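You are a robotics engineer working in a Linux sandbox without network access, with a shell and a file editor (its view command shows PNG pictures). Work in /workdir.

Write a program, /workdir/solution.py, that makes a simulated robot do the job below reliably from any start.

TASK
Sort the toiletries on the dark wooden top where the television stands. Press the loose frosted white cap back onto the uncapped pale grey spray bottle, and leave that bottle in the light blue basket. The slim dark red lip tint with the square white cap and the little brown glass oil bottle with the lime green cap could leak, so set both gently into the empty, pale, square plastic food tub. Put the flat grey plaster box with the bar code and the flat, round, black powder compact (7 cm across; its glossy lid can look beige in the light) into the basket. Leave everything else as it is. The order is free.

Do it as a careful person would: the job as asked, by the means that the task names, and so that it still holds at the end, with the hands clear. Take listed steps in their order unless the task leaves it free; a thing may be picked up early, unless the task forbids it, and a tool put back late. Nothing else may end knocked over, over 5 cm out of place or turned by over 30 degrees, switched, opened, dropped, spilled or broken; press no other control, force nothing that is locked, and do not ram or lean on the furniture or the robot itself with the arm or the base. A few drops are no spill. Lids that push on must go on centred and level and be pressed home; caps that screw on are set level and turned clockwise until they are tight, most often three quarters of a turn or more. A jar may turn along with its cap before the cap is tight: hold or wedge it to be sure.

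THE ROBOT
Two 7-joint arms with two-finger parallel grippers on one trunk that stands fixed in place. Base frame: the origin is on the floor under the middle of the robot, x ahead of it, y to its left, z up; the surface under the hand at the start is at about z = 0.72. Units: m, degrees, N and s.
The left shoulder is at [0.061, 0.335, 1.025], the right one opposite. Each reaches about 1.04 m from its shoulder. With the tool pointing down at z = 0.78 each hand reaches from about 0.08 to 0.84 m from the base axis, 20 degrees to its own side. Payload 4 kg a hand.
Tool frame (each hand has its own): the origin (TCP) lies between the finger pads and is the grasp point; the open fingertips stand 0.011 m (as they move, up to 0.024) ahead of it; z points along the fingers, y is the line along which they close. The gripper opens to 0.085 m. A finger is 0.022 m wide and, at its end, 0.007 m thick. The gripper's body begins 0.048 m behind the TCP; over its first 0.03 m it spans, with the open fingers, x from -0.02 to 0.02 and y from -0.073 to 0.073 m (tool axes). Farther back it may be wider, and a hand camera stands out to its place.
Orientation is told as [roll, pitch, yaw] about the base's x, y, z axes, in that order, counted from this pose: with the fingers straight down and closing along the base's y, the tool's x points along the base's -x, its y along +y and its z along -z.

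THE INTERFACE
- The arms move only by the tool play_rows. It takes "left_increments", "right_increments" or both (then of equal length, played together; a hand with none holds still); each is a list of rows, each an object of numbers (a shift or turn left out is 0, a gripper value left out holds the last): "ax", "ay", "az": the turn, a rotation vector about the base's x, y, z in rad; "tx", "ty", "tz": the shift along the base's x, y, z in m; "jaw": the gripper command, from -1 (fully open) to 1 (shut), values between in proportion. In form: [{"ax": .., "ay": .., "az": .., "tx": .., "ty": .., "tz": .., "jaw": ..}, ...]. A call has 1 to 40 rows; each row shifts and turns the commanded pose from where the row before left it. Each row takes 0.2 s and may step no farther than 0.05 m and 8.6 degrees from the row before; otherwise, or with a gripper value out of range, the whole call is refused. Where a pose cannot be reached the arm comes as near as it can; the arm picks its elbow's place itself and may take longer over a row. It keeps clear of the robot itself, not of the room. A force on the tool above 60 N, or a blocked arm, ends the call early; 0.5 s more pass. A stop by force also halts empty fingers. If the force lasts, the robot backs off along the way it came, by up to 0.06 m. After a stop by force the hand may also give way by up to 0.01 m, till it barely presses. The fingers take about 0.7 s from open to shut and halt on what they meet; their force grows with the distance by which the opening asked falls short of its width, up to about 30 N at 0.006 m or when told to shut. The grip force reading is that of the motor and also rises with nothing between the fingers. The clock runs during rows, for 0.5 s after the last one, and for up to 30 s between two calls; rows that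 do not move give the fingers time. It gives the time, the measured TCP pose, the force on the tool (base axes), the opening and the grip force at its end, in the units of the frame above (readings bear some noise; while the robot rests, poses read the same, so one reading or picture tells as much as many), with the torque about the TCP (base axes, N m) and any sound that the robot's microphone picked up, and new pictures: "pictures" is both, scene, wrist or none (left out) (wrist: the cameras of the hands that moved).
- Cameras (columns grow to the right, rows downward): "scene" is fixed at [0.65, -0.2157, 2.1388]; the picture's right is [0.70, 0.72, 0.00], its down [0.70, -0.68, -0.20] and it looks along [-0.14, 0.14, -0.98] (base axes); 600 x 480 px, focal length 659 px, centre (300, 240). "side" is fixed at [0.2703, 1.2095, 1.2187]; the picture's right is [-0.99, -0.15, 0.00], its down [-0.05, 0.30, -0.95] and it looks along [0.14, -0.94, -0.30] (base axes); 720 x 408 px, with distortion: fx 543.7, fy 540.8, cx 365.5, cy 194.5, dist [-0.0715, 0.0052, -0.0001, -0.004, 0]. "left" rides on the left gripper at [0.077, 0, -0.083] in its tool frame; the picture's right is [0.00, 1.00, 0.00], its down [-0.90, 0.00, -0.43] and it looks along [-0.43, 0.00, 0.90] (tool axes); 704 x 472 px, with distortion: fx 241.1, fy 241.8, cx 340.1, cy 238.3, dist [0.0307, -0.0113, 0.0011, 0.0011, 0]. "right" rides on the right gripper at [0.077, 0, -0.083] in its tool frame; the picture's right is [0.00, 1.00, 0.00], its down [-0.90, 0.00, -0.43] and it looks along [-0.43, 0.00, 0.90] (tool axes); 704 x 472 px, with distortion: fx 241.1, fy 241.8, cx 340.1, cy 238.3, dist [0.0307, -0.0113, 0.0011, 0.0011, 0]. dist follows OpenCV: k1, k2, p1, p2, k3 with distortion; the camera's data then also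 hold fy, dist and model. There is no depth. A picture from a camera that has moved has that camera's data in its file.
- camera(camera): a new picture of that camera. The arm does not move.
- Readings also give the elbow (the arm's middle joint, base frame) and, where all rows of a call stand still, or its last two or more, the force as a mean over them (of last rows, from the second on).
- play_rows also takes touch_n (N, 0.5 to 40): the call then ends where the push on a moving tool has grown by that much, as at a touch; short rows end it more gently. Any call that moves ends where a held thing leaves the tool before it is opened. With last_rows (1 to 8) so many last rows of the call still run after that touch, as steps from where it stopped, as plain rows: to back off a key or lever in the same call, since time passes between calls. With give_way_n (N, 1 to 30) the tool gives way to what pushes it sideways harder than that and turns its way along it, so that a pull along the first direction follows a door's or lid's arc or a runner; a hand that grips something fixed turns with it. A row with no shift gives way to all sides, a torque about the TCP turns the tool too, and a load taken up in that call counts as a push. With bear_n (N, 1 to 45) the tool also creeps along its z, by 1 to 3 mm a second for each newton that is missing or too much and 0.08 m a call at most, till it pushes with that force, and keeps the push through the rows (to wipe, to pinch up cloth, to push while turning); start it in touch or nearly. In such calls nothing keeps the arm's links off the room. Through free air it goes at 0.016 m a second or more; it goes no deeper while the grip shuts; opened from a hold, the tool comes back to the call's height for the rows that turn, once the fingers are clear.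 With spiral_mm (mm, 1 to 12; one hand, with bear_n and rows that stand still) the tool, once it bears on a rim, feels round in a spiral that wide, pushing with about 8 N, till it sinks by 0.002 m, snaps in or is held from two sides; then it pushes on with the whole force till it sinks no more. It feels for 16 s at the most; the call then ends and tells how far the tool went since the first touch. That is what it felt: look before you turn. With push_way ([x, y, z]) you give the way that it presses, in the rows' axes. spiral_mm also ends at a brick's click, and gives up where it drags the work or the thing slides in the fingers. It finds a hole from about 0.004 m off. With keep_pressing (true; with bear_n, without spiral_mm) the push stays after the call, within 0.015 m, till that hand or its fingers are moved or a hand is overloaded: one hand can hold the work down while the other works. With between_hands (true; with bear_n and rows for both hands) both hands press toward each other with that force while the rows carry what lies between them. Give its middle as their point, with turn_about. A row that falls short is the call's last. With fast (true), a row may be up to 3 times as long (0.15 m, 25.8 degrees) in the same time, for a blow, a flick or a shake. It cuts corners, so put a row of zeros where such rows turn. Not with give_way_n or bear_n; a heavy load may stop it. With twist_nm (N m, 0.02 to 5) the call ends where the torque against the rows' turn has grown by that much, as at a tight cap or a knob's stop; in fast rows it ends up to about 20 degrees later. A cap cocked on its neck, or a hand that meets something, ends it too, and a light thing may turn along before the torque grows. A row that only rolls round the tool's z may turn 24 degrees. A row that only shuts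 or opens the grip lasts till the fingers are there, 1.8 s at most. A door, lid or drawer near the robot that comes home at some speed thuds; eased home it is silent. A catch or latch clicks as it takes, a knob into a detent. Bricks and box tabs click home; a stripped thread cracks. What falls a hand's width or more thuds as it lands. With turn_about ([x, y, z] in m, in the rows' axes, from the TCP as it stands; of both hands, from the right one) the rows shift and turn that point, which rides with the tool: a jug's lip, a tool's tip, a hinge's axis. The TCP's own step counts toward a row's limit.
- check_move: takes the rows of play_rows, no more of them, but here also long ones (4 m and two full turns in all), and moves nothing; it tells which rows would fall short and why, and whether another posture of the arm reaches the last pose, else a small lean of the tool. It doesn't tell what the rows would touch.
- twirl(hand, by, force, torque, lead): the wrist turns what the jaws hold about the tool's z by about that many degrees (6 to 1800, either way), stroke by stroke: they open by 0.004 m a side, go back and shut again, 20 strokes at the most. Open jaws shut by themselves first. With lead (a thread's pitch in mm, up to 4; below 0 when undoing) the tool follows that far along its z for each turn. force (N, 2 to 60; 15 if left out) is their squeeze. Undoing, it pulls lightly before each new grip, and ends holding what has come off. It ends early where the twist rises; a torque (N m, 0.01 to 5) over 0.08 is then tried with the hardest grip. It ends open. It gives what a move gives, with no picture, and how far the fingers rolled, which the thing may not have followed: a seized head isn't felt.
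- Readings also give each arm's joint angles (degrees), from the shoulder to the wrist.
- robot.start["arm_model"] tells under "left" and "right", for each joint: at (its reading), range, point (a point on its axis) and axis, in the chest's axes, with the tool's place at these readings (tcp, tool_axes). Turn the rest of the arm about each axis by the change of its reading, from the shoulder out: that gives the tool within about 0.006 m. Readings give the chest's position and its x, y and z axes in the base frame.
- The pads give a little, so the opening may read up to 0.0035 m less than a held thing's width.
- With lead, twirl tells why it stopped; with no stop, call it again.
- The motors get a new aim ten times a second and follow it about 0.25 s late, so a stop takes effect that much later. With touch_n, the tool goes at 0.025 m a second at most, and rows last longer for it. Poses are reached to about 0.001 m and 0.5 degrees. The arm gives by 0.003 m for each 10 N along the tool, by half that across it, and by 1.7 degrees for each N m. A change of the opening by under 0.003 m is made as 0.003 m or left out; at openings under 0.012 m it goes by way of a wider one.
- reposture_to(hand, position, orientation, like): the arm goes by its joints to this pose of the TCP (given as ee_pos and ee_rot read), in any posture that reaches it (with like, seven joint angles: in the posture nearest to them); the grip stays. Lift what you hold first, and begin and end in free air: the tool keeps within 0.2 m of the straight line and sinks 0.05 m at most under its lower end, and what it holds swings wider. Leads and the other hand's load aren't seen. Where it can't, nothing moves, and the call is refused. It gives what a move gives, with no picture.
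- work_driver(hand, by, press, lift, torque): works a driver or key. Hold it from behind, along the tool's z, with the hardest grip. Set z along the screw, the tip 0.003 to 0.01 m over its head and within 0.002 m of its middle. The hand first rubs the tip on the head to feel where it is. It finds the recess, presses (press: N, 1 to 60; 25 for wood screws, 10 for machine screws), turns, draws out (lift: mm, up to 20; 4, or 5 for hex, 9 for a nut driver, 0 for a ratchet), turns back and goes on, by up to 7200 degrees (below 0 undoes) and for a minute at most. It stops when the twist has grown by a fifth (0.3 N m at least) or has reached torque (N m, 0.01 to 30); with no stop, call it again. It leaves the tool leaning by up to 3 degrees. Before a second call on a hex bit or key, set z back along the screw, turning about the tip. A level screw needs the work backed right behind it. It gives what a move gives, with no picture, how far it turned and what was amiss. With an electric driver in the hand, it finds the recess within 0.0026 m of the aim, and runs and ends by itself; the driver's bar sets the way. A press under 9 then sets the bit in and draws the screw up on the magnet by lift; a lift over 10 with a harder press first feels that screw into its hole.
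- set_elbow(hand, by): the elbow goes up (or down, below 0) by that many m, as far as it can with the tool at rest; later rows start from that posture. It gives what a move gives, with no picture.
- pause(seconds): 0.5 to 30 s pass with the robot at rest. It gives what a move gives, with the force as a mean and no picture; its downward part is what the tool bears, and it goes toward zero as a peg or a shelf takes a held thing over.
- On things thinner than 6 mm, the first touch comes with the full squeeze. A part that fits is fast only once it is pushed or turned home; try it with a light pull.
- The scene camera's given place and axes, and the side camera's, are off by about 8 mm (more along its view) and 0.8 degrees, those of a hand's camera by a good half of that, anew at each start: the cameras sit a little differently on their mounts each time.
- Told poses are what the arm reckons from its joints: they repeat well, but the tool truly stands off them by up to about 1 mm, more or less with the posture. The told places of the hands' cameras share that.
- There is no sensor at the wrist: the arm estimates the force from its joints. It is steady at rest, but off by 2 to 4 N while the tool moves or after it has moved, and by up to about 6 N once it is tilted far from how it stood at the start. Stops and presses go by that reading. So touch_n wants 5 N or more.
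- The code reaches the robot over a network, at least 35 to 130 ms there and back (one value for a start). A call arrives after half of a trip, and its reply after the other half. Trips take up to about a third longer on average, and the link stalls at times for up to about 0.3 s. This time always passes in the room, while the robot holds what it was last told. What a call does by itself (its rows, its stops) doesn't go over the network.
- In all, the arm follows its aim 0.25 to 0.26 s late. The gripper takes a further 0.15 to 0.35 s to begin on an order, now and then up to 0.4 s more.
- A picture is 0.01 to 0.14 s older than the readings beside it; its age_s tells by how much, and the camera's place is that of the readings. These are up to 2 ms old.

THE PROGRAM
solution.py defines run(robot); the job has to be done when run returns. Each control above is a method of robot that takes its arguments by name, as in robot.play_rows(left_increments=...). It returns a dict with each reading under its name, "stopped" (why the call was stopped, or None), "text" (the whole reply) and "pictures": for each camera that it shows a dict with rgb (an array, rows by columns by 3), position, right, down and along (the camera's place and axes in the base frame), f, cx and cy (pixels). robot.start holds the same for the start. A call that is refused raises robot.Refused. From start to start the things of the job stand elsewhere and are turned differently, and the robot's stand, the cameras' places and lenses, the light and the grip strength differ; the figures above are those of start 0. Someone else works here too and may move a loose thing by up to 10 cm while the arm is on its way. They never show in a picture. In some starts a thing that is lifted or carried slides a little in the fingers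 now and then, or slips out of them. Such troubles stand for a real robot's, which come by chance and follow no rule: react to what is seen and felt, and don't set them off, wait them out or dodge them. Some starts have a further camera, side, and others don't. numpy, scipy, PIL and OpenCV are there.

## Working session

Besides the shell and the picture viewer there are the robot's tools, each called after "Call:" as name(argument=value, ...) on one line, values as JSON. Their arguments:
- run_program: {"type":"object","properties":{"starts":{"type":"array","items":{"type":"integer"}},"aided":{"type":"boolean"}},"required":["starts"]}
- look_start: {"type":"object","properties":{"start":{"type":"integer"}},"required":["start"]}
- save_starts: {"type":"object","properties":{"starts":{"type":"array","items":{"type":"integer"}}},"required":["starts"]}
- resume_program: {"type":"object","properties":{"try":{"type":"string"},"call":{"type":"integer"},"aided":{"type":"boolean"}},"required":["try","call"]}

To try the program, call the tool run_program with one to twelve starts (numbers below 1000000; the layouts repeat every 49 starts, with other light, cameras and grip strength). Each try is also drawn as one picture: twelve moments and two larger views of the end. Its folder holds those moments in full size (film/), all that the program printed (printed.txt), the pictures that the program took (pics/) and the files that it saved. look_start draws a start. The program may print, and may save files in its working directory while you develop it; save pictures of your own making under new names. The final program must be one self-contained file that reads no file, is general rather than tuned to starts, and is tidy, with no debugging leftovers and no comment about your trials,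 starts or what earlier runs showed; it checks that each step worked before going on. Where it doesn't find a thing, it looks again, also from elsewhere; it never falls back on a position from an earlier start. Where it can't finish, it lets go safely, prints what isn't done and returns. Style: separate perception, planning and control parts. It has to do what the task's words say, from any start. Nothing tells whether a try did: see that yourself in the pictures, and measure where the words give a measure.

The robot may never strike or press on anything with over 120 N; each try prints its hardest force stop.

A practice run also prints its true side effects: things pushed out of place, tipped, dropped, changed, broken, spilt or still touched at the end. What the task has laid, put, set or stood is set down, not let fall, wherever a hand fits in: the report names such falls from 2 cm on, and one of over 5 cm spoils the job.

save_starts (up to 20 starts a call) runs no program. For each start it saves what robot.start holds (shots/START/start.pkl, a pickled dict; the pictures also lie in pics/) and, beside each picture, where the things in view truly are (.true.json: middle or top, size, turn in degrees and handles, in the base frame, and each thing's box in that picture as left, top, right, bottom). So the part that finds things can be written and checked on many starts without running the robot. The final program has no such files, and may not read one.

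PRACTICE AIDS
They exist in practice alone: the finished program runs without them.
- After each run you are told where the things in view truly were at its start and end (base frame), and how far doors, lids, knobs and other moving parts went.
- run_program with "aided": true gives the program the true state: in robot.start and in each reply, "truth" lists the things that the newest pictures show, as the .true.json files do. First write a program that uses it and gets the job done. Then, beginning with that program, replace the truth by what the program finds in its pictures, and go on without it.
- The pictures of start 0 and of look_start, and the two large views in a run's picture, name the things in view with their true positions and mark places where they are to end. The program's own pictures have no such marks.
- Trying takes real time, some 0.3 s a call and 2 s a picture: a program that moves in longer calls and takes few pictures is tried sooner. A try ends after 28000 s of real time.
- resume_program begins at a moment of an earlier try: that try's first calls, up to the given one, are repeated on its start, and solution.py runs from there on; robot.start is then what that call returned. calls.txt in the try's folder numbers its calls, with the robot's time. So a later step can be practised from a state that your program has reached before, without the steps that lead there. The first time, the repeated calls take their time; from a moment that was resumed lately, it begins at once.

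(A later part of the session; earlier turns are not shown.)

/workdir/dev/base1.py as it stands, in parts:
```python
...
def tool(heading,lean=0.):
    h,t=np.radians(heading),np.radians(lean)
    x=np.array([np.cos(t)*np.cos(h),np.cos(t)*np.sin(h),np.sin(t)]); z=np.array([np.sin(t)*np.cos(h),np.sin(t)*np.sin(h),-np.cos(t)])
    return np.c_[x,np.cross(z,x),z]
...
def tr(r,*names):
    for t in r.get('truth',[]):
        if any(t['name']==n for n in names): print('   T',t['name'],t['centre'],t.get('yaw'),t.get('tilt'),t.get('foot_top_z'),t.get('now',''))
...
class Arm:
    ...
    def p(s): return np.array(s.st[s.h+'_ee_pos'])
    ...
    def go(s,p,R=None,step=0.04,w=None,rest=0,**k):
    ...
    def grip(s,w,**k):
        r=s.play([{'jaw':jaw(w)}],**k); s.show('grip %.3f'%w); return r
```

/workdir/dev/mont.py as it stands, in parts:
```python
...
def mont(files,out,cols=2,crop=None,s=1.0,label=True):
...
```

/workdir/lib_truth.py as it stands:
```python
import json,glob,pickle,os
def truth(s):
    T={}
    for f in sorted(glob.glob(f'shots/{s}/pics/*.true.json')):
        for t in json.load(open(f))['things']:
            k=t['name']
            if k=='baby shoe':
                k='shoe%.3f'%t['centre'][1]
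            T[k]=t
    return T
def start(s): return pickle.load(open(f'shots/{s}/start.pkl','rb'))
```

View /workdir/pics/m1.png

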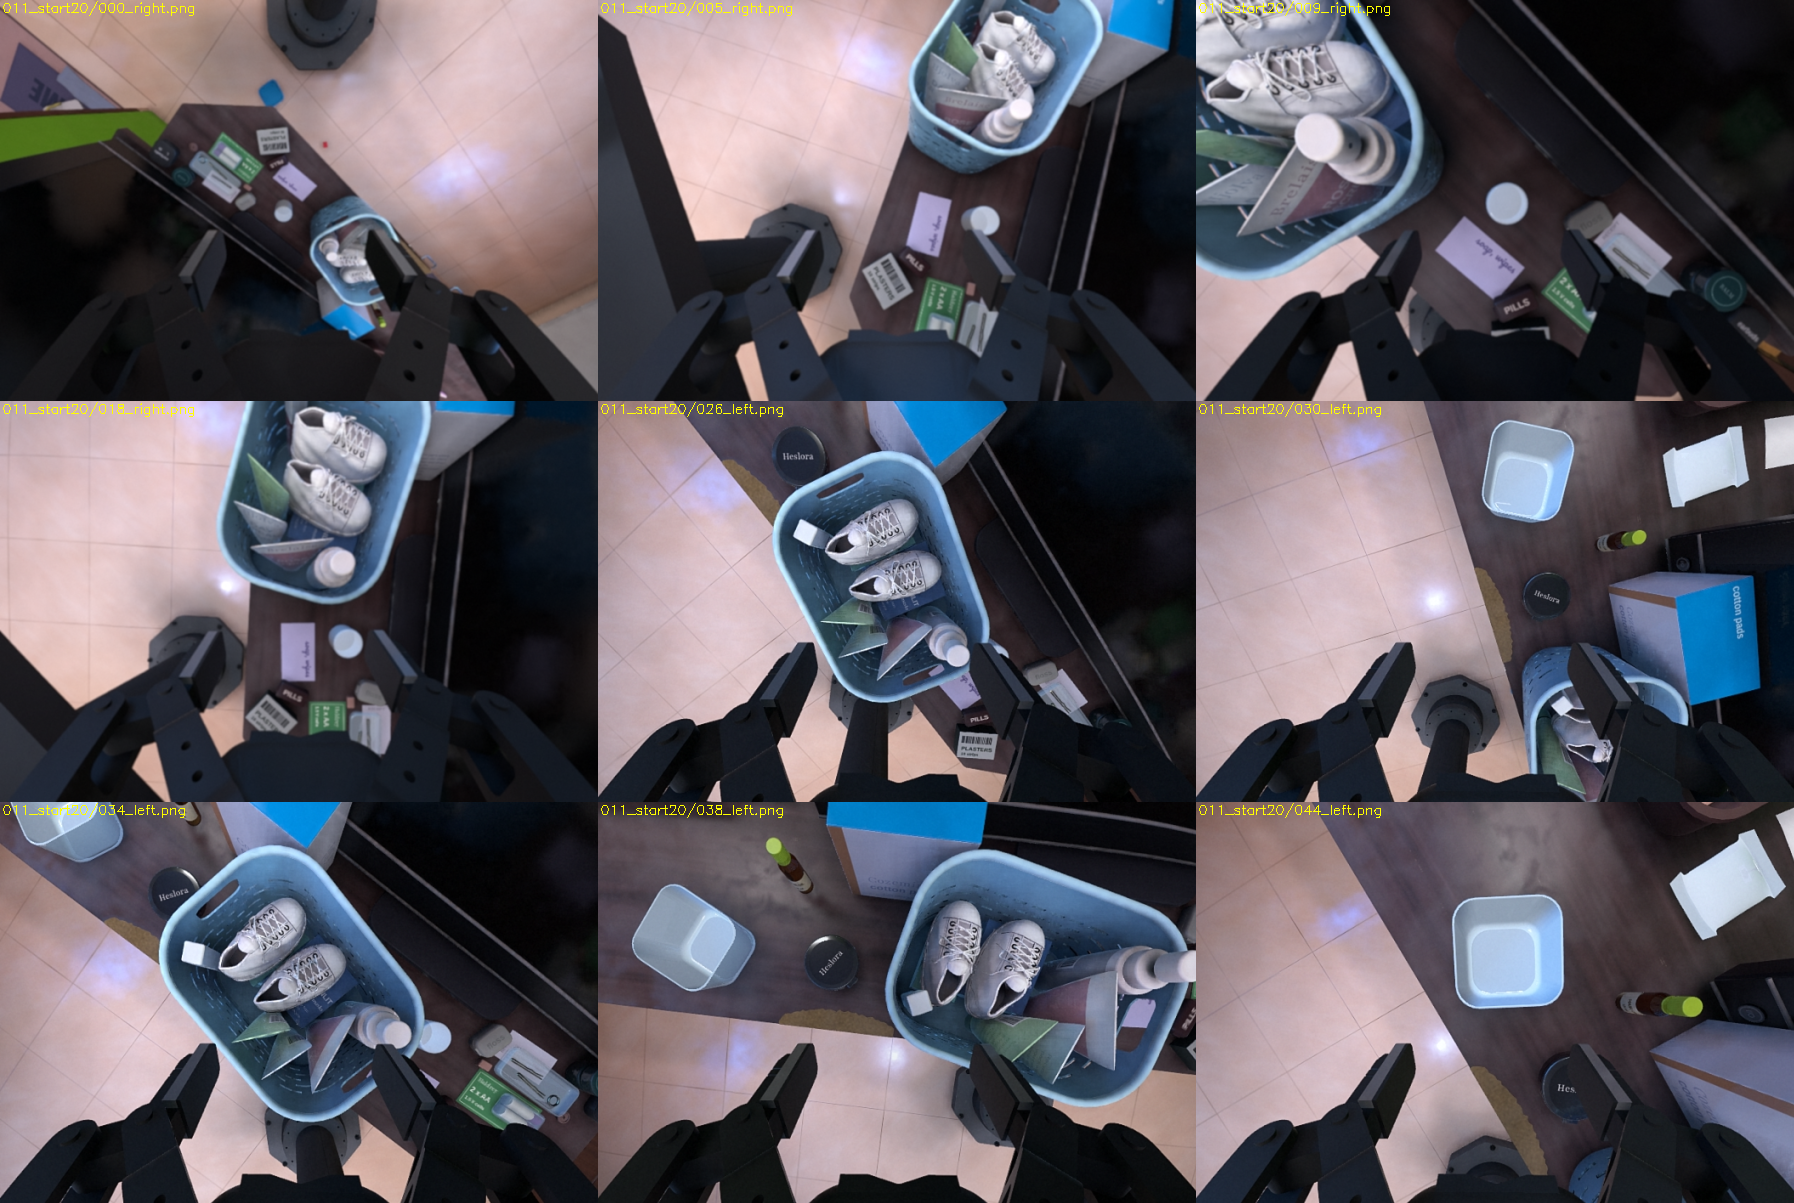

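View /workdir/pics/m2.png

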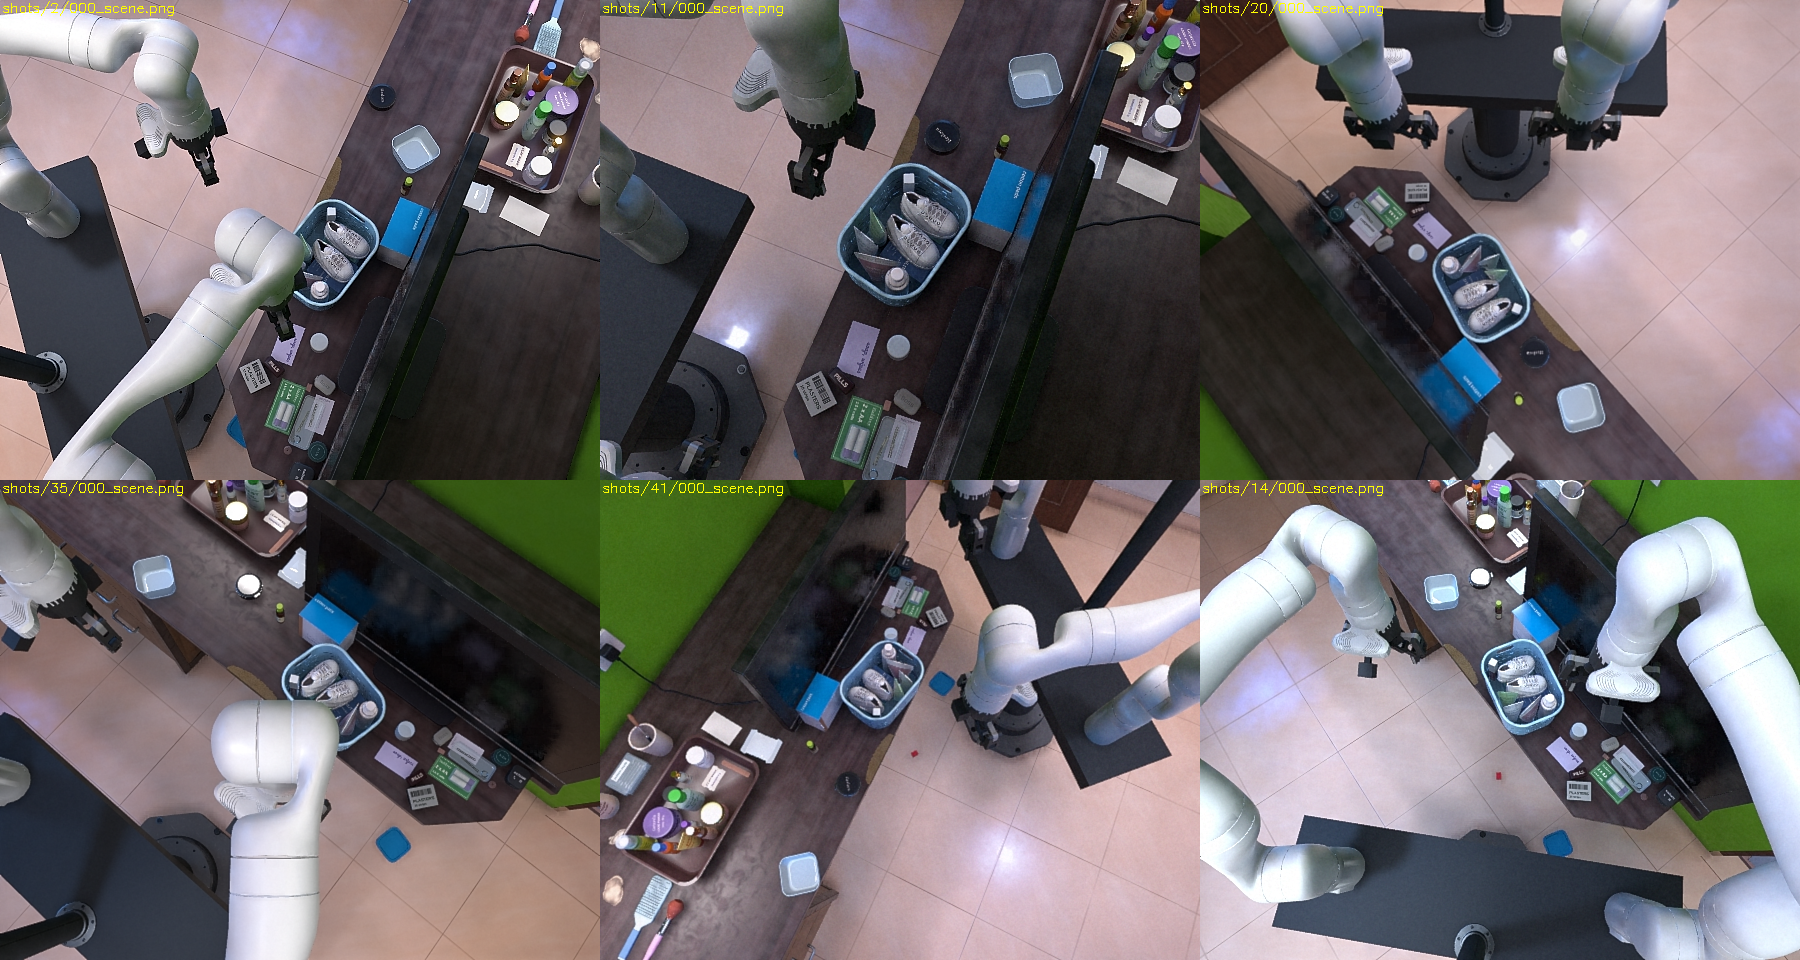

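```bash
cd /workdir; cat > dev/t1.py <<'EOF'
def T(r,n):
    for t in r['truth']:
        if t['name']==n: return t
def run(robot):
    st=dict(robot.start); L,Rr=Arm(robot,'left',st),Arm(robot,'right',st)
    s0=robot.start
    tub=np.array(T(s0,'food box')['centre']); oil=np.array(T(s0,'hair oil bottle')['centre']); lip=np.array(T(s0,'lip tint cap')['centre']); pl=T(s0,'plaster box')
    print(T(s0,'food box'))
    Rr.go([0.35,-0.4,1.05],tool(-60,0))
    L.go([0.45,0.2,0.95],tool(100,0),w=0.04)
    L.go([*oil[:2],0.85],pictures='wrist')
    L.go([*oil[:2],0.785],step=0.015,touch_n=8,pictures='wrist')
    r=L.grip(0.0,pictures='wrist')
    r=L.go([*oil[:2],0.86],step=0.02,pictures='wrist'); tr(r,'hair oil bottle')
    t=tub[:2]+[0.017,0.0]
    r=L.go([*t,0.86],step=0.03,pictures='wrist'); tr(r,'hair oil bottle')
    L.go([*t,0.797],step=0.02)
    r=L.go([*t,0.782],step=0.002,touch_n=5,pictures='wrist'); tr(r,'hair oil bottle','food box')
    L.grip(0.03); r=L.go([*t,0.86],step=0.02,pictures='wrist'); tr(r,'hair oil bottle','food box')
    L.go([*t,0.92])
    L.go([*lip[:2],0.92],tool(115,0),w=0.034,pictures='wrist')
    L.go([*lip[:2],0.87],step=0.02,pictures='wrist')
    r=L.go([*lip[:2],0.832],step=0.01,touch_n=6,pictures='wrist')
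    r=L.grip(0.0,pictures='wrist'); tr(r,'lip tint','lip tint cap')
    r=L.go([*lip[:2],0.96],step=0.015,pictures='wrist'); tr(r,'lip tint','lip tint cap')
    t=tub[:2]-[0.017,0.0]
    r=L.go([*t,0.96],tool(0,0),step=0.03,pictures='wrist'); tr(r,'lip tint','lip tint cap')
    L.go([*t,0.842],step=0.02)
    r=L.go([*t,0.825],step=0.002,touch_n=5,pictures='wrist'); tr(r,'lip tint','lip tint cap','food box')
    L.grip(0.034); r=L.go([*t,0.92],step=0.02,pictures='wrist'); tr(r,'lip tint','lip tint cap','hair oil bottle','food box')
    L.go([0.42,0.2,0.95],tool(77,0),w=0.085,pictures='wrist')
    c=np.array(T(st,'powder compact')['centre'])
    L.go([*c[:2],0.85],tool(115,0),pictures='wrist')
    r=L.go([*c[:2],0.7395],step=0.015,touch_n=8,pictures='wrist')
    r=L.grip(0.0,pictures='wrist'); tr(r,'powder compact')
    r=L.go([*c[:2],0.88],step=0.02,pictures='wrist'); tr(r,'powder compact')
    t=np.array([0.495,-0.07])
    r=L.go([*t,0.88],tool(167,0),step=0.03,pictures='wrist'); tr(r,'powder compact')
    r=L.go([*t,0.79],step=0.004,touch_n=5,pictures='wrist'); tr(r,'powder compact','baby shoe','plastic basket')
    r=L.grip(0.078,pictures='wrist'); tr(r,'powder compact')
    r=L.go([*t,0.92],step=0.015,pictures='wrist'); tr(r,'powder compact','baby shoe','plastic basket')
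    L.go([0.35,0.33,1.0],tool(60,0))
    c=np.array(pl['centre']); print(pl)
    Rr.go([*c[:2],0.85],tool(pl['yaw'],0),w=0.065,pictures='wrist')
    r=Rr.go([*c[:2],0.744],step=0.015,touch_n=8,pictures='wrist')
    r=Rr.grip(0.043,pictures='wrist'); tr(r,'plaster box')
    r=Rr.go([*c[:2],0.90],step=0.02,pictures='wrist'); tr(r,'plaster box')
    t=np.array([0.485,-0.137])
    r=Rr.go([*t,0.90],tool(-150,0),step=0.03,pictures='wrist'); tr(r,'plaster box')
    r=Rr.go([*t,0.90],tool(-193,0),step=0.03,pictures='wrist'); tr(r,'plaster box')
    r=Rr.go([*t,0.79],step=0.004,touch_n=5,pictures='wrist'); tr(r,'plaster box','baby shoe','plastic basket')
    r=Rr.grip(0.057,pictures='wrist'); tr(r,'plaster box')
    r=Rr.go([*t,0.95],step=0.015,pictures='wrist'); tr(r,'plaster box','powder compact','baby shoe','plastic basket')
EOF
cat dev/base1.py dev/t1.py > solution.py
python - <<'EOF'
from lib_truth import *
import numpy as np
for s in range(49):
    st=start(s); T=truth(s)
    b=T.get('plastic basket')
    if not b: print(s,'no basket'); continue
    a=np.radians(b['yaw']+103); n=np.array([np.cos(a),np.sin(a)]); e=np.array([-n[1],n[0]])
    W=lambda p:np.round([0.46+(np.array(p[:2])-b['centre'][:2])@n,-0.117+(np.array(p[:2])-b['centre'][:2])@e,p[2]],2)
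    print(s,round(np.degrees(a)),W(st['left_ee_pos']),W(st['right_ee_pos']),np.round(st['left_ee_rot']),np.round(st['right_ee_rot']),W(st['right_elbow']),int(st['left_joint angles'][6]),int(st['right_joint angles'][6]))
EOF
```

```text
0 0 [0.43 0.16 1.1 ] [ 0.49 -0.23  1.04] [0. 0. 0.] [ 0. -0.  0.] [ 0.25 -0.44  1.38] 150 140
1 0 [0.42 0.18 1.07] [ 0.44 -0.14  1.13] [ 0.  0. -0.] [ 0. -0. -0.] [ 0.18 -0.32  1.43] 150 144
2 -45 [ 0.21 -0.12  1.1 ] [ 0.44 -0.31  1.13] [-0. -0.  0.] [0. 0. 0.] [ 0.4  -0.62  1.42] 145 144
3 -45 [ 0.17 -0.01  1.06] [ 0.46 -0.39  1.1 ] [-0. -0.  0.] [-0.  0. -0.] [ 0.42 -0.7   1.42] 151 143
4 -45 [ 0.23 -0.08  1.11] [ 0.56 -0.32  1.04] [0. 0. 0.] [ 0. -0.  0.] [ 0.53 -0.63  1.39] 146 142
5 -45 [ 0.14 -0.1   1.12] [ 0.47 -0.36  1.1 ] [-0. -0.  0.] [0. 0. 0.] [ 0.42 -0.67  1.43] 166 144
6 -45 [ 0.22 -0.04  1.06] [ 0.46 -0.35  1.08] [0. 0. 0.] [0. 0. 0.] [ 0.42 -0.66  1.43] 156 144
7 -45 [ 0.17 -0.06  1.14] [ 0.46 -0.29  1.11] [0. 0. 0.] [0. 0. 0.] [ 0.42 -0.6   1.42] 162 142
8 -45 [ 0.16 -0.02  1.06] [ 0.46 -0.34  1.12] [-0. -0.  0.] [0. 0. 0.] [ 0.43 -0.66  1.42] 150 142
9 -45 [0.22 0.03 1.06] [ 0.51 -0.3   1.12] [0. 0. 0.] [ 0. -0.  0.] [ 0.47 -0.61  1.43] 162 143
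10 -45 [0.18 0.03 1.06] [ 0.51 -0.34  1.09] [ 0.  0. -0.] [0. 0. 0.] [ 0.47 -0.65  1.42] -156 142
11 0 [ 0.38 -0.16  1.12] [ 0.37 -0.58  1.02] [ 0. -0.  0.] [0. 0. 0.] [ 0.18 -0.81  1.41] -158 132
12 0 [0.45 0.05 1.06] [ 0.37 -0.5   1.08] [0. 0. 0.] [0. 0. 0.] [ 0.18 -0.74  1.41] -135 129
13 -45 [ 0.26 -0.03  1.04] [ 0.51 -0.35  1.14] [0. 0. 0.] [ 0. -0.  0.] [ 0.47 -0.66  1.43] 145 143
14 -45 [0.22 0.02 1.04] [ 0.46 -0.3   1.14] [0. 0. 0.] [0. 0. 0.] [ 0.41 -0.61  1.43] 156 146
15 -45 [ 0.14 -0.07  1.12] [ 0.44 -0.36  1.1 ] [ 0. -0.  0.] [ 0.  0. -0.] [ 0.41 -0.67  1.42] 163 141
16 -45 [0.22 0.03 1.05] [ 0.48 -0.24  1.07] [ 0. -0.  0.] [0. 0. 0.] [ 0.45 -0.55  1.41] 133 140
17 -45 [ 0.19 -0.11  1.14] [ 0.47 -0.36  1.11] [ 0. -0.  0.] [0. 0. 0.] [ 0.42 -0.67  1.43] 154 144
18 -45 [ 0.19 -0.03  1.06] [ 0.54 -0.31  1.05] [0. 0. 0.] [0. 0. 0.] [ 0.49 -0.62  1.39] 146 145
19 -45 [0.19 0.03 1.09] [ 0.48 -0.34  1.13] [ 0. -0.  0.] [-0. -0.  0.] [ 0.4  -0.64  1.43] 140 150
20 -45 [ 0.18 -0.18  1.07] [ 0.4  -0.38  1.07] [0. 0. 0.] [0. 0. 0.] [ 0.39 -0.69  1.42] 147 139
21 -45 [0.22 0.02 1.06] [ 0.47 -0.32  1.07] [0. 0. 0.] [0. 0. 0.] [ 0.47 -0.63  1.42] 155 136
22 -45 [ 0.19 -0.05  1.11] [ 0.51 -0.3   1.06] [0. 0. 0.] [0. 0. 0.] [ 0.48 -0.61  1.42] 128 142
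23 -45 [ 0.16 -0.06  1.11] [ 0.44 -0.26  1.09] [ 0.  0. -0.] [0. 0. 0.] [ 0.4  -0.57  1.42] 163 143
24 -45 [ 0.2  -0.01  1.11] [ 0.52 -0.36  1.12] [0. 0. 0.] [0. 0. 0.] [ 0.46 -0.67  1.43] 145 147
25 -45 [ 0.17 -0.11  1.1 ] [ 0.47 -0.37  1.07] [0. 0. 0.] [0. 0. 0.] [ 0.45 -0.68  1.42] 126 140
26 -45 [ 0.22 -0.02  1.08] [ 0.4  -0.32  1.1 ] [0. 0. 0.] [0. 0. 0.] [ 0.39 -0.63  1.43] 146 138
27 0 [0.45 0.01 1.06] [ 0.37 -0.58  1.05] [ 0.  0. -0.] [0. 0. 0.] [ 0.17 -0.81  1.41] -134 132
28 -45 [ 0.2  -0.04  1.05] [ 0.43 -0.38  1.13] [0. 0. 0.] [0. 0. 0.] [ 0.36 -0.69  1.43] 152 148
29 -45 [ 0.19 -0.16  1.1 ] [ 0.46 -0.39  1.14] [0. 0. 0.] [0. 0. 0.] [ 0.41 -0.7   1.43] 155 145
30 -45 [0.17 0.03 1.07] [ 0.37 -0.31  1.14] [0. 0. 0.] [0. 0. 0.] [ 0.34 -0.62  1.44] 152 142
31 -45 [ 0.11 -0.15  1.12] [ 0.4  -0.38  1.1 ] [0. 0. 0.] [0. 0. 0.] [ 0.35 -0.69  1.43] 160 145
32 -45 [ 0.22 -0.07  1.09] [ 0.48 -0.34  1.14] [ 0. -0.  0.] [0. 0. 0.] [ 0.4  -0.65  1.44] 140 150
33 -45 [ 0.2  -0.11  1.12] [ 0.45 -0.32  1.08] [-0.  0.  0.] [ 0. -0.  0.] [ 0.42 -0.63  1.42] 154 141
34 -45 [ 0.14 -0.16  1.14] [ 0.41 -0.4   1.06] [0. 0. 0.] [0. 0. 0.] [ 0.38 -0.7   1.42] 159 142
35 0 [0.22 0.2  1.13] [ 0.22 -0.19  1.12] [0. 0. 0.] [ 0. -0.  0.] [-0.02 -0.4   1.42] 152 140
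36 -45 [ 0.18 -0.16  1.11] [ 0.37 -0.4   1.13] [0. 0. 0.] [0. 0. 0.] [ 0.34 -0.71  1.44] 157 140
37 -45 [ 0.12 -0.15  1.15] [ 0.46 -0.39  1.06] [-0.  0.  0.] [0. 0. 0.] [ 0.43 -0.7   1.42] 122 142
38 -45 [ 0.18 -0.13  1.08] [ 0.4  -0.33  1.11] [0. 0. 0.] [0. 0. 0.] [ 0.36 -0.64  1.42] 143 143
39 -45 [ 0.23 -0.04  1.06] [ 0.54 -0.32  1.05] [0. 0. 0.] [0. 0. 0.] [ 0.48 -0.63  1.4 ] 155 147
40 -45 [ 0.15 -0.07  1.11] [ 0.44 -0.37  1.05] [0. 0. 0.] [0. 0. 0.] [ 0.42 -0.67  1.42] 144 140
41 -45 [ 0.2  -0.03  1.06] [ 0.38 -0.36  1.14] [0. 0. 0.] [0. 0. 0.] [ 0.35 -0.67  1.44] 162 141
42 -45 [ 0.21 -0.07  1.09] [ 0.45 -0.27  1.1 ] [ 0. -0.  0.] [ 0. -0.  0.] [ 0.41 -0.58  1.42] 150 143
43 -45 [0.22 0.01 1.04] [ 0.47 -0.31  1.05] [0. 0. 0.] [0. 0. 0.] [ 0.42 -0.62  1.43] 153 146
44 -45 [ 0.17 -0.02  1.09] [ 0.46 -0.34  1.11] [ 0. -0.  0.] [0. 0. 0.] [ 0.41 -0.65  1.43] 144 145
45 -45 [0.18 0.05 1.04] [ 0.52 -0.35  1.07] [0. 0. 0.] [ 0. -0.  0.] [ 0.48 -0.66  1.39] 145 143
46 0 [0.31 0.21 1.1 ] [ 0.33 -0.17  1.12] [ 0. -0.  0.] [0. 0. 0.] [ 0.07 -0.34  1.43] 154 147
47 -45 [ 0.17 -0.07  1.07] [ 0.42 -0.32  1.13] [0. 0. 0.] [0. 0. 0.] [ 0.36 -0.62  1.43] 149 148
48 -45 [ 0.15 -0.12  1.09] [ 0.43 -0.38  1.12] [0. 0. 0.] [0. 0. 0.] [ 0.36 -0.68  1.43] 152 147
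```

Call:
run_program(starts=[0], aided=true)

```text
start 0: the program ran to its end; ended at 124 s after 41 calls; force stops 0; side effects: none; picture: runs/012_start0/film.png
truly, at the start (base frame, m): face mist bottle middle [0.48, -0.199, 0.779], turned 30.0 degrees; lip tint middle [0.433, -0.029, 0.757], turned -65.0 degrees; food box middle [0.574, 0.371, 0.745], turned 168.0 degrees; hair oil bottle middle [0.56, 0.12, 0.755], turned -90.0 degrees; powder compact middle [0.475, 0.087, 0.725], turned -103.0 degrees; plastic basket middle [0.46, -0.117, 0.774], turned -103.0 degrees; plaster box middle [0.422, -0.412, 0.729], turned -40.0 degrees; face mist bottle button middle [0.48, -0.199, 0.848], slid to -0.0 (shut 0.0, open 0.005); television middle [0.676, -0.265, 0.925], turned -90.0 degrees; body scrub tube middle [0.438, -0.18, 0.782], turned -171.0 degrees; day cream tube middle [0.406, -0.153, 0.78], turned 161.0 degrees; baby shoe middle [0.482, -0.12, 0.774]; face wash tube middle [0.412, -0.12, 0.782], turned 140.0 degrees; face mist bottle cap middle [0.52, -0.29, 0.738], turned -90.0 degrees; baby shoe middle [0.491, -0.062, 0.774]; lip tint cap middle [0.433, -0.029, 0.803], turned -65.0 degrees
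truly, at the end (base frame, m): face mist bottle middle [0.48, -0.199, 0.779], turned 30.0 degrees; lip tint middle [0.558, 0.37, 0.757], turned -180.0 degrees; food box middle [0.574, 0.371, 0.745], turned 168.0 degrees; hair oil bottle middle [0.591, 0.371, 0.758], turned -90.0 degrees; powder compact middle [0.444, 0.13, 0.726], turned -107.0 degrees; plastic basket middle [0.46, -0.117, 0.774], turned -103.0 degrees; plaster box middle [0.5, -0.143, 0.804], turned 170.0 degrees; face mist bottle button middle [0.481, -0.199, 0.848], slid to -0.0 (shut 0.0, open 0.005); baby shoe middle [0.479, -0.132, 0.774]; body scrub tube middle [0.438, -0.181, 0.782], turned -177.0 degrees; face wash tube middle [0.412, -0.12, 0.782], turned 140.0 degrees; day cream tube middle [0.406, -0.153, 0.78], turned 161.0 degrees; baby shoe middle [0.491, -0.058, 0.774]; face mask box middle [0.481, -0.129, 0.74], turned -103.0 degrees; television middle [0.676, -0.265, 0.925], turned -90.0 degrees; soap box middle [0.484, -0.063, 0.74], turned -13.0 degrees
truly, parts that move: face mist bottle button slides from 0 (shut) to 5 (open) mm: -0 at the start, -0 to -0 on the way, -0 at the end; pill box lid turns from 0 (shut) to 105 (open) degrees: -0 at the start, -0 to -0 on the way, -0 at the end; powder compact lid turns from 0 (shut) to 110 (open) degrees: -0 at the start, -0 to -0 on the way, -0 at the end; television power button slides from 0 (shut) to 2 (open) mm: -0 at the start, -0 to -0 on the way, -0 at the end; floss box lid turns from 0 (shut) to 105 (open) degrees: -0 at the start, -0 to -0 on the way, -0 at the end
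0.738]}
r go [ 0.422 -0.412  0.85 ] -> [ 0.4203 -0.4111  0.8509] [0.0, -0.2, 140.1] [-27  26 -19 116  13  39 -40] F [0.4, -0.9, 1.6] o 0.0653 0.0 t 95.0
   X ["stopped in row 8 (right hand): the force on the tool changed by as much as was asked; the commanded pose now lies on the row's line, as far along as the tool got"]
r go [ 0.422 -0.412  0.744] -> [ 0.4214 -0.4117  0.7513] [-0.3, -0.1, 140.0] [-22  39 -12 121  20  22 -46] F [-0.3, -0.3, 4.2] o 0.0655 1.1 t 100.1
r grip 0.043 -> [ 0.4222 -0.4124  0.7531] [-0.4, 0.1, 140.0] [-22  39 -12 121  20  22 -46] F [0.7, 0.2, 7.4] o 0.0461 12.8 t 101.5
   T plaster box [0.422, -0.412, 0.729] -40.0 0 [0.72, 0.738] 
r go [ 0.422 -0.412  0.9  ] -> [ 0.4214 -0.4118  0.9004] [-0.2, 0.0, 140.0] [-29  21 -20 113   9  48 -37] F [-0.4, -0.5, 0.9] o 0.0461 11.8 t 103.9
   T plaster box [0.421, -0.412, 0.876] -40.0 0 [0.867, 0.885] 
r go [ 0.485 -0.137  0.9  ] -> [ 0.4847 -0.1378  0.8999] [0.2, 0.0, 30.0] [  28   30    6   96   -4   55 -170] F [0.2, -0.1, 0.5] o 0.0461 12.2 t 107.4
   T plaster box [0.484, -0.138, 0.875] -150.0 1 [0.866, 0.885] 
r go [ 0.485 -0.137  0.9  ] -> [ 0.4843 -0.1376  0.8997] [0.4, 0.1, -12.8] [-15  52 -73  94  51  74  99] F [-1.4, -0.8, 1.5] o 0.0461 12.3 t 116.0
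   T plaster box [0.483, -0.137, 0.876] 167.0 1 [0.866, 0.885] 
   X ["stopped in row 20 (right hand): the force on the tool changed by as much as was asked; the commanded pose now lies on the row's line, as far along as the tool got"]
r go [ 0.485 -0.137  0.79 ] -> [ 0.484  -0.1369  0.8316] [0.4, 0.2, -13.0] [-13  57 -68  98  57  67  95] F [0.1, 0.8, 2.9] o 0.0461 12.7 t 120.6
   T plastic basket [0.46, -0.117, 0.774] -103.0 0 [0.72, 0.829] 
   T plaster box [0.483, -0.136, 0.808] 167.0 1 [0.798, 0.817] 
   T baby shoe [0.479, -0.133, 0.773] None None None 
   T baby shoe [0.491, -0.058, 0.774] None None None 
r grip 0.057 -> [ 0.4846 -0.1375  0.8311] [0.3, 0.2, -13.0] [-13  57 -68  98  58  67  95] F [-0.1, 0.4, 1.3] o 0.0576 0.1 t 121.8
   T plaster box [0.5, -0.143, 0.803] 170.0 24 [0.781, 0.826] 
r go [ 0.485 -0.137  0.95 ] -> [ 0.485  -0.1377  0.9498] [0.5, 0.2, -13.0] [-16  48 -76  89  47  80 102] F [0.1, -1.0, 1.0] o 0.0576 0.1 t 124.0
   T powder compact [0.444, 0.13, 0.726] -107.0 0 [0.72, 0.731] 
   T plastic basket [0.46, -0.117, 0.774] -103.0 0 [0.72, 0.829] 
   T plaster box [0.5, -0.143, 0.804] 170.0 25 [0.78, 0.827] 
   T baby shoe [0.479, -0.132, 0.774] None None None 
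   T baby shoe [0.491, -0.058, 0.774] None None None
```

```bash
cd /workdir; cat runs/012_start0/printed.txt | cut -c1-230 | head -75
```

```text
{'name': 'food box', 'centre': [0.574, 0.371, 0.745], 'size': [0.092, 0.092, 0.05], 'yaw': 168.0, 'tilt': 0, 'foot_top_z': [0.72, 0.77]}
r go [ 0.35 -0.4   1.05] -> [ 0.3487 -0.3999  1.0509] [-0.1, 0.0, 119.9] [-35   0 -20 106   0  74 -46] F [-0.3, -1.0, 0.4] o 0.0852 0.0 t 6.8
l go [0.45 0.2  0.95] -> [0.4514 0.1996 0.9507] [-0.1, -0.1, -79.9] [  38   21   27  102  -11   60 -107] F [2.3, 1.1, 0.5] o 0.0403 0.0 t 14.4
l go [0.56 0.12 0.85] -> [0.5616 0.12   0.8513] [0.0, -0.1, -80.1] [  36   43   23   82  -18   58 -108] F [1.2, 1.4, 0.3] o 0.0403 0.0 t 16.7
l go [0.56  0.12  0.785] -> [0.5617 0.1197 0.7862] [-0.1, -0.1, -80.1] [  35   49   21   85  -21   50 -106] F [1.5, 0.9, 1.5] o 0.0403 0.1 t 20.0
l grip 0.000 -> [0.5618 0.1197 0.7863] [-0.1, -0.1, -80.1] [  35   49   21   85  -21   50 -106] F [1.1, 1.1, 3.4] o 0.0204 29.9 t 22.1
l go [0.56 0.12 0.86] -> [0.5617 0.1198 0.861 ] [-0.1, -0.1, -80.1] [  36   43   23   82  -18   59 -108] F [1.1, -0.2, -1.1] o 0.0204 29.8 t 23.6
   T hair oil bottle [0.561, 0.12, 0.83] -90.0 2 [0.794, 0.865] 
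l go [0.591 0.371 0.86 ] -> [0.5917 0.3711 0.8597] [-0.2, -0.3, -80.1] [  9  42  23  84 -18  58 -81] F [1.3, 0.4, -1.1] o 0.0204 29.9 t 25.9
   T hair oil bottle [0.591, 0.372, 0.829] -90.0 2 [0.793, 0.864] 
l go [0.591 0.371 0.797] -> [0.5922 0.3711 0.7971] [-0.1, -0.1, -80.1] [  8  47  21  87 -20  50 -79] F [1.3, 0.9, -0.4] o 0.0204 29.9 t 27.4
   X ["stopped in row 7 (left hand): the force on the tool changed by as much as was asked; the commanded pose now lies on the row's line, as far along as the tool got"]
l go [0.591 0.371 0.782] -> [0.5921 0.3709 0.7891] [-0.1, -0.1, -80.1] [  8  48  21  87 -21  49 -79] F [1.0, 0.5, 2.9] o 0.0204 29.3 t 29.3
   T food box [0.574, 0.371, 0.745] 168.0 0 [0.72, 0.77] 
   T hair oil bottle [0.592, 0.371, 0.758] -90.0 2 [0.723, 0.794] 
l grip 0.030 -> [0.5921 0.3709 0.7891] [-0.1, -0.1, -80.1] [  8  48  21  87 -21  49 -79] F [1.1, 0.5, 2.5] o 0.0295 0.1 t 30.5
l go [0.591 0.371 0.86 ] -> [0.5907 0.3711 0.8601] [-0.1, -0.1, -80.1] [  9  42  23  84 -18  58 -81] F [2.2, 1.6, 0.0] o 0.0295 0.0 t 31.8
   T food box [0.574, 0.371, 0.745] 168.0 0 [0.72, 0.77] 
   T hair oil bottle [0.591, 0.371, 0.758] -90.0 0 [0.723, 0.793] 
l go [0.591 0.371 0.92 ] -> [0.591  0.3708 0.9208] [0.0, -0.1, -80.1] [ 10  37  25  80 -16  66 -83] F [2.4, 0.8, -0.7] o 0.0295 0.0 t 32.8
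l go [ 0.433 -0.029  0.92 ] -> [ 0.4331 -0.0287  0.9208] [0.0, -0.1, -64.8] [  60   36   27   83  -17   65 -145] F [0.5, -0.4, -2.0] o 0.0336 0.1 t 36.4
l go [ 0.433 -0.029  0.87 ] -> [ 0.4326 -0.0286  0.8698] [0.0, 0.0, -64.8] [  59   39   26   87  -19   58 -144] F [1.5, 0.9, 0.0] o 0.0336 0.1 t 37.7
l go [ 0.433 -0.029  0.832] -> [ 0.4324 -0.0298  0.832 ] [0.0, 0.0, -64.8] [  58   42   24   89  -20   53 -142] F [3.2, 1.0, 0.2] o 0.0336 0.1 t 40.6
l grip 0.000 -> [ 0.4324 -0.0291  0.8317] [0.0, 0.0, -64.8] [  58   42   24   90  -20   53 -142] F [1.6, 1.2, 0.1] o 0.018 30.4 t 41.8
   T lip tint [0.433, -0.029, 0.757] -65.0 0 [0.723, 0.791] 
   T lip tint cap [0.432, -0.029, 0.803] -65.0 1 [0.782, 0.824] 
l go [ 0.433 -0.029  0.96 ] -> [ 0.432  -0.0297  0.9604] [0.0, 0.0, -64.8] [  60   33   28   80  -16   71 -146] F [1.3, 0.6, -0.7] o 0.018 30.0 t 44.2
   T lip tint [0.432, -0.03, 0.886] -65.0 1 [0.852, 0.92] 
   T lip tint cap [0.432, -0.03, 0.932] -65.0 1 [0.911, 0.953] 
l go [0.557 0.371 0.96 ] -> [0.5568 0.3716 0.9592] [0.1, -0.1, -179.6] [-1 30  6 83 -3 68  7] F [1.7, 1.1, -2.6] o 0.018 29.9 t 47.9
   T lip tint [0.558, 0.371, 0.885] -180.0 1 [0.851, 0.919] 
   T lip tint cap [0.558, 0.371, 0.93] -180.0 1 [0.909, 0.952] 
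l go [0.557 0.371 0.842] -> [0.5565 0.3712 0.8412] [-0.1, 0.1, -179.7] [-2 38  5 93 -4 49  8] F [1.2, 0.5, 0.4] o 0.018 29.8 t 49.7
   X ["stopped in row 8 (left hand): the force on the tool changed by as much as was asked; the commanded pose now lies on the row's line, as far along as the tool got"]
l go [0.557 0.371 0.825] -> [0.5569 0.3715 0.8317] [-0.1, 0.2, -179.7] [-2 39  5 93 -4 48  8] F [1.7, 1.6, 1.1] o 0.018 29.4 t 52.0
   T lip tint [0.558, 0.371, 0.757] -180.0 0 [0.723, 0.791] 
   T food box [0.574, 0.371, 0.745] 168.0 0 [0.72, 0.77] 
   T lip tint cap [0.558, 0.371, 0.803] -180.0 1 [0.782, 0.824] 
l grip 0.034 -> [0.5569 0.3715 0.8317] [-0.1, 0.2, -179.7] [-2 39  5 93 -4 48  8] F [1.8, 1.6, 0.5] o 0.0341 0.0 t 53.2
l go [0.557 0.371 0.92 ] -> [0.557  0.3703 0.9203] [-0.1, 0.2, -179.7] [-1 32  5 87 -3 61  7] F [0.7, 3.0, 0.0] o 0.0341 0.0 t 54.8
   T lip tint [0.558, 0.37, 0.757] -180.0 0 [0.723, 0.791] 
   T food box [0.574, 0.371, 0.745] 168.0 0 [0.72, 0.77] 
   T hair oil bottle [0.591, 0.371, 0.758] -90.0 0 [0.723, 0.793] 
   T lip tint cap [0.558, 0.37, 0.803] -180.0 0 [0.782, 0.824] 
l go [0.42 0.2  0.95] -> [0.4199 0.1997 0.9502] [0.4, 0.0, -103.0] [ 35  16  20 107  -6  57 -90] F [1.4, 0.7, -1.3] o 0.0852 0.1 t 57.4
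l go [0.475 0.087 0.85 ] -> [0.4758 0.0864 0.85  ] [0.3, 0.0, -64.9] [  46   37   25   96  -18   51 -129] F [2.3, 0.5, -0.4] o 0.0852 0.1 t 59.0
l go [0.475  0.087  0.7395] -> [0.4752 0.0866 0.7394] [0.3, -0.1, -65.0] [  43   48   19  100  -25   36 -124] F [1.8, 1.1, 1.7] o 0.0852 0.1 t 64.0
l grip 0.000 -> [0.4753 0.0855 0.7436] [0.3, -0.2, -65.1] [  43   48   20  100  -24   36 -124] F [0.2, -0.5, 7.7] o 0.0 24.4 t 66.1
   T powder compact [0.444, 0.13, 0.726] -107.0 0 [0.72, 0.731] 
l go [0.475 0.087 0.88 ] -> [0.4749 0.0871 0.8807] [0.3, -0.2, -65.1] [  47   34   26   95  -18   55 -130] F [0.7, 1.0, 0.0] o 0.0 24.1 t 68.5
   T powder compact [0.444, 0.13, 0.726] -107.0 0 [0.72, 0.731] 
l go [ 0.495 -0.07   0.88 ] -> [ 0.4946 -0.0695  0.8802] [0.0, -0.3, -13.5] [ 21  55 -49  67  40  74 126] F [0.6, 2.2, 0.6] o 0.0 24.7 t 76.9
   T powder compact [0.444, 0.13, 0.726] -107.0 0 [0.72, 0.731] 
   X ["stopped in row 21 (left hand): the force on the tool changed by as much as was asked; the commanded pose now lies on the row's line, as far along as the tool got"]
l go [ 0.495 -0.07   0.79 ] -> [ 0.4942 -0.0709  0.8098] [0.0, -0.4, -13.4] [ 22  60 -46  71  43  66 123] F [2.4, -0.1, 3.9] o 0.0 20.2 t 81.7
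   T powder compact [0.444, 0.13, 0.726] -107.0 0 [0.72, 0.731] 
   T plastic basket [0.46, -0.117, 0.774] -103.0 0 [0.72, 0.829] 
   T baby shoe [0.491, -0.062, 0.772] None None None 
   T baby shoe [0.482, -0.12, 0.774] None None None 
l grip 0.078 -> [ 0.4942 -0.0707  0.8096] [-0.1, -0.3, -13.5] [ 22  60 -46  71  43  66 123] F [2.4, -0.3, 1.3] o 0.0787 0.9 t 83.9
   T powder compact [0.444, 0.13, 0.726] -107.0 0 [0.72, 0.731] 
l go [ 0.495 -0.07   0.92 ] -> [ 0.4954 -0.0687  0.919 ] [-0.1, -0.3, -13.1] [ 22  52 -50  64  38  79 128] F [0.3, 0.8, -0.5] o 0.0785 0.0 t 86.2
   T powder compact [0.444, 0.13, 0.726] -107.0 0 [0.72, 0.731] 
   T plastic basket [0.46, -0.117, 0.774] -103.0 0 [0.72, 0.829] 
   T baby shoe [0.491, -0.058, 0.774] None None None 
   T baby shoe [0.479, -0.131, 0.774] None None None 
l go [0.35 0.33 1.  ] -> [0.351  0.3317 0.9988] [0.2, 0.2, -119.6] [  0   1   0 115   0  64 -60] F [1.3, 0.6, 0.3] o 0.0785 0.1 t 93.2
{'name': 'plaster box', 'centre': [0.422, -0.412, 0.729], 'size': [0.06, 0.047, 0.018], 'yaw': -40.0, 'tilt': 0, 'foot_top_z': [0.72, 0.738]}
r go [ 0.422 -0.412  0.85 ] -> [ 0.4203 -0.4111  0.8509] [0.0, -0.2, 140.1] [-27  26 -19 116  13  39 -40] F [0.4, -0.9, 1.6] o 0.0653 0.0 t 95.0
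   X ["stopped in row 8 (right hand): the force on the tool changed by as much as was asked; the commanded pose now lies on the row's line, as far along as the tool got"]
r go [ 0.422 -0.412  0.744] -> [ 0.4214 -0.4117  0.7513] [-0.3, -0.1, 140.0] [-22  39 -12 121  20  22 -46] F [-0.3, -0.3, 4.2] o 0.0655 1.1 t 100.1
r grip 0.043 -> [ 0.4222 -0.4124  0.7531] [-0.4, 0.1, 140.0] [-22  39 -12 121  20  22 -46] F [0.7, 0.2, 7.4] o 0.0461 12.8 t 101.5
   T plaster box [0.422, -0.412, 0.729] -40.0 0 [0.72, 0.738] 
r go [ 0.422 -0.412  0.9  ] -> [ 0.4214 -0.4118  0.9004] [-0.2, 0.0, 140.0] [-29  21 -20 113   9  48 -37] F [-0.4, -0.5, 0.9] o 0.0461 11.8 t 103.9
   T plaster box [0.421, -0.412, 0.876] -40.0 0 [0.867, 0.885] 
```

View /workdir/runs/012_start0/film.png

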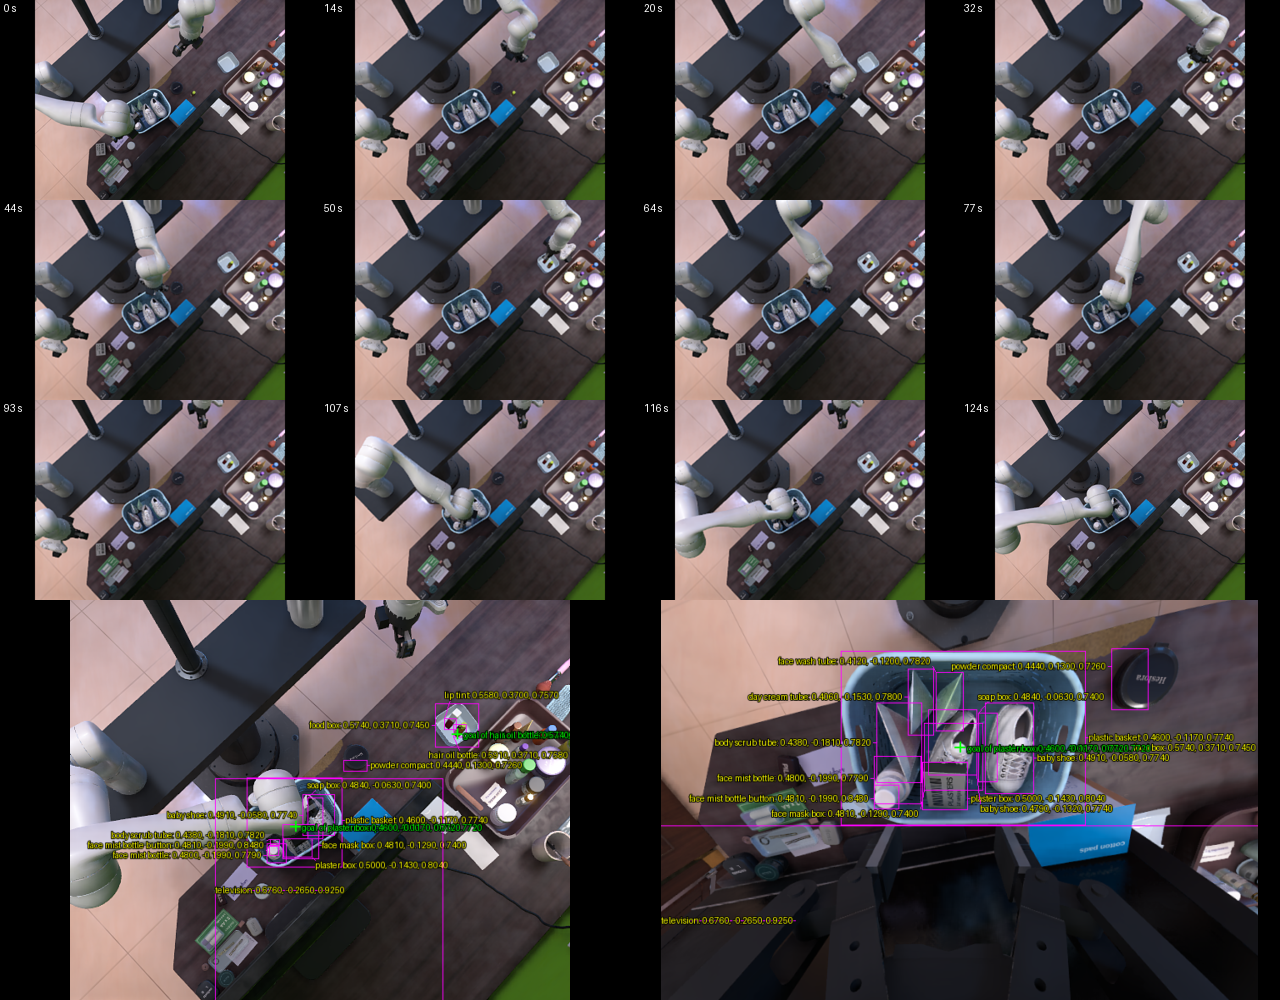

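```bash
cd /workdir; cat runs/012_start0/calls.txt | cut -c1-150 | sed -n 20,32p; ls runs/012_start0/pics | grep png | tr '\n' ' '; python -c "
from dev.mont import *
import glob
f=sorted(glob.glob('runs/012_start0/pics/*_left.png'))
mont([x for x in f if 22<=int(x.split('/')[-1][:3])<=28],'pics/m1.png',3,s=0.8)
f=sorted(glob.glob('runs/012_start0/pics/*_right.png'))
mont(f[1:],'pics/m2.png',3,s=0.8)
"
```

```text
20 52.0 s play_rows
21 53.2 s play_rows
22 54.8 s play_rows
23 57.4 s play_rows
24 59.0 s play_rows
25 64.0 s play_rows
26 66.1 s play_rows
27 68.5 s play_rows
28 76.9 s play_rows
29 81.7 s play_rows
30 83.9 s play_rows
31 86.2 s play_rows
32 93.2 s play_rows
000_left.png 000_right.png 000_scene.png 000_side.png 005_left.png 006_left.png 008_left.png 009_left.png 010_left.png 013_left.png 015_left.png 018_left.png 019_left.png 021_left.png 022_left.png 023_left.png 025_left.png 028_left.png 030_left.png 032_left.png 033_left.png 034_left.png 036_left.png 037_left.png 038_left.png 040_left.png 041_left.png 043_left.png 046_right.png 047_right.png 049_right.png 050_right.png 051_right.png 053_right.png 055_right.png 056_right.png 057_right.png 
```

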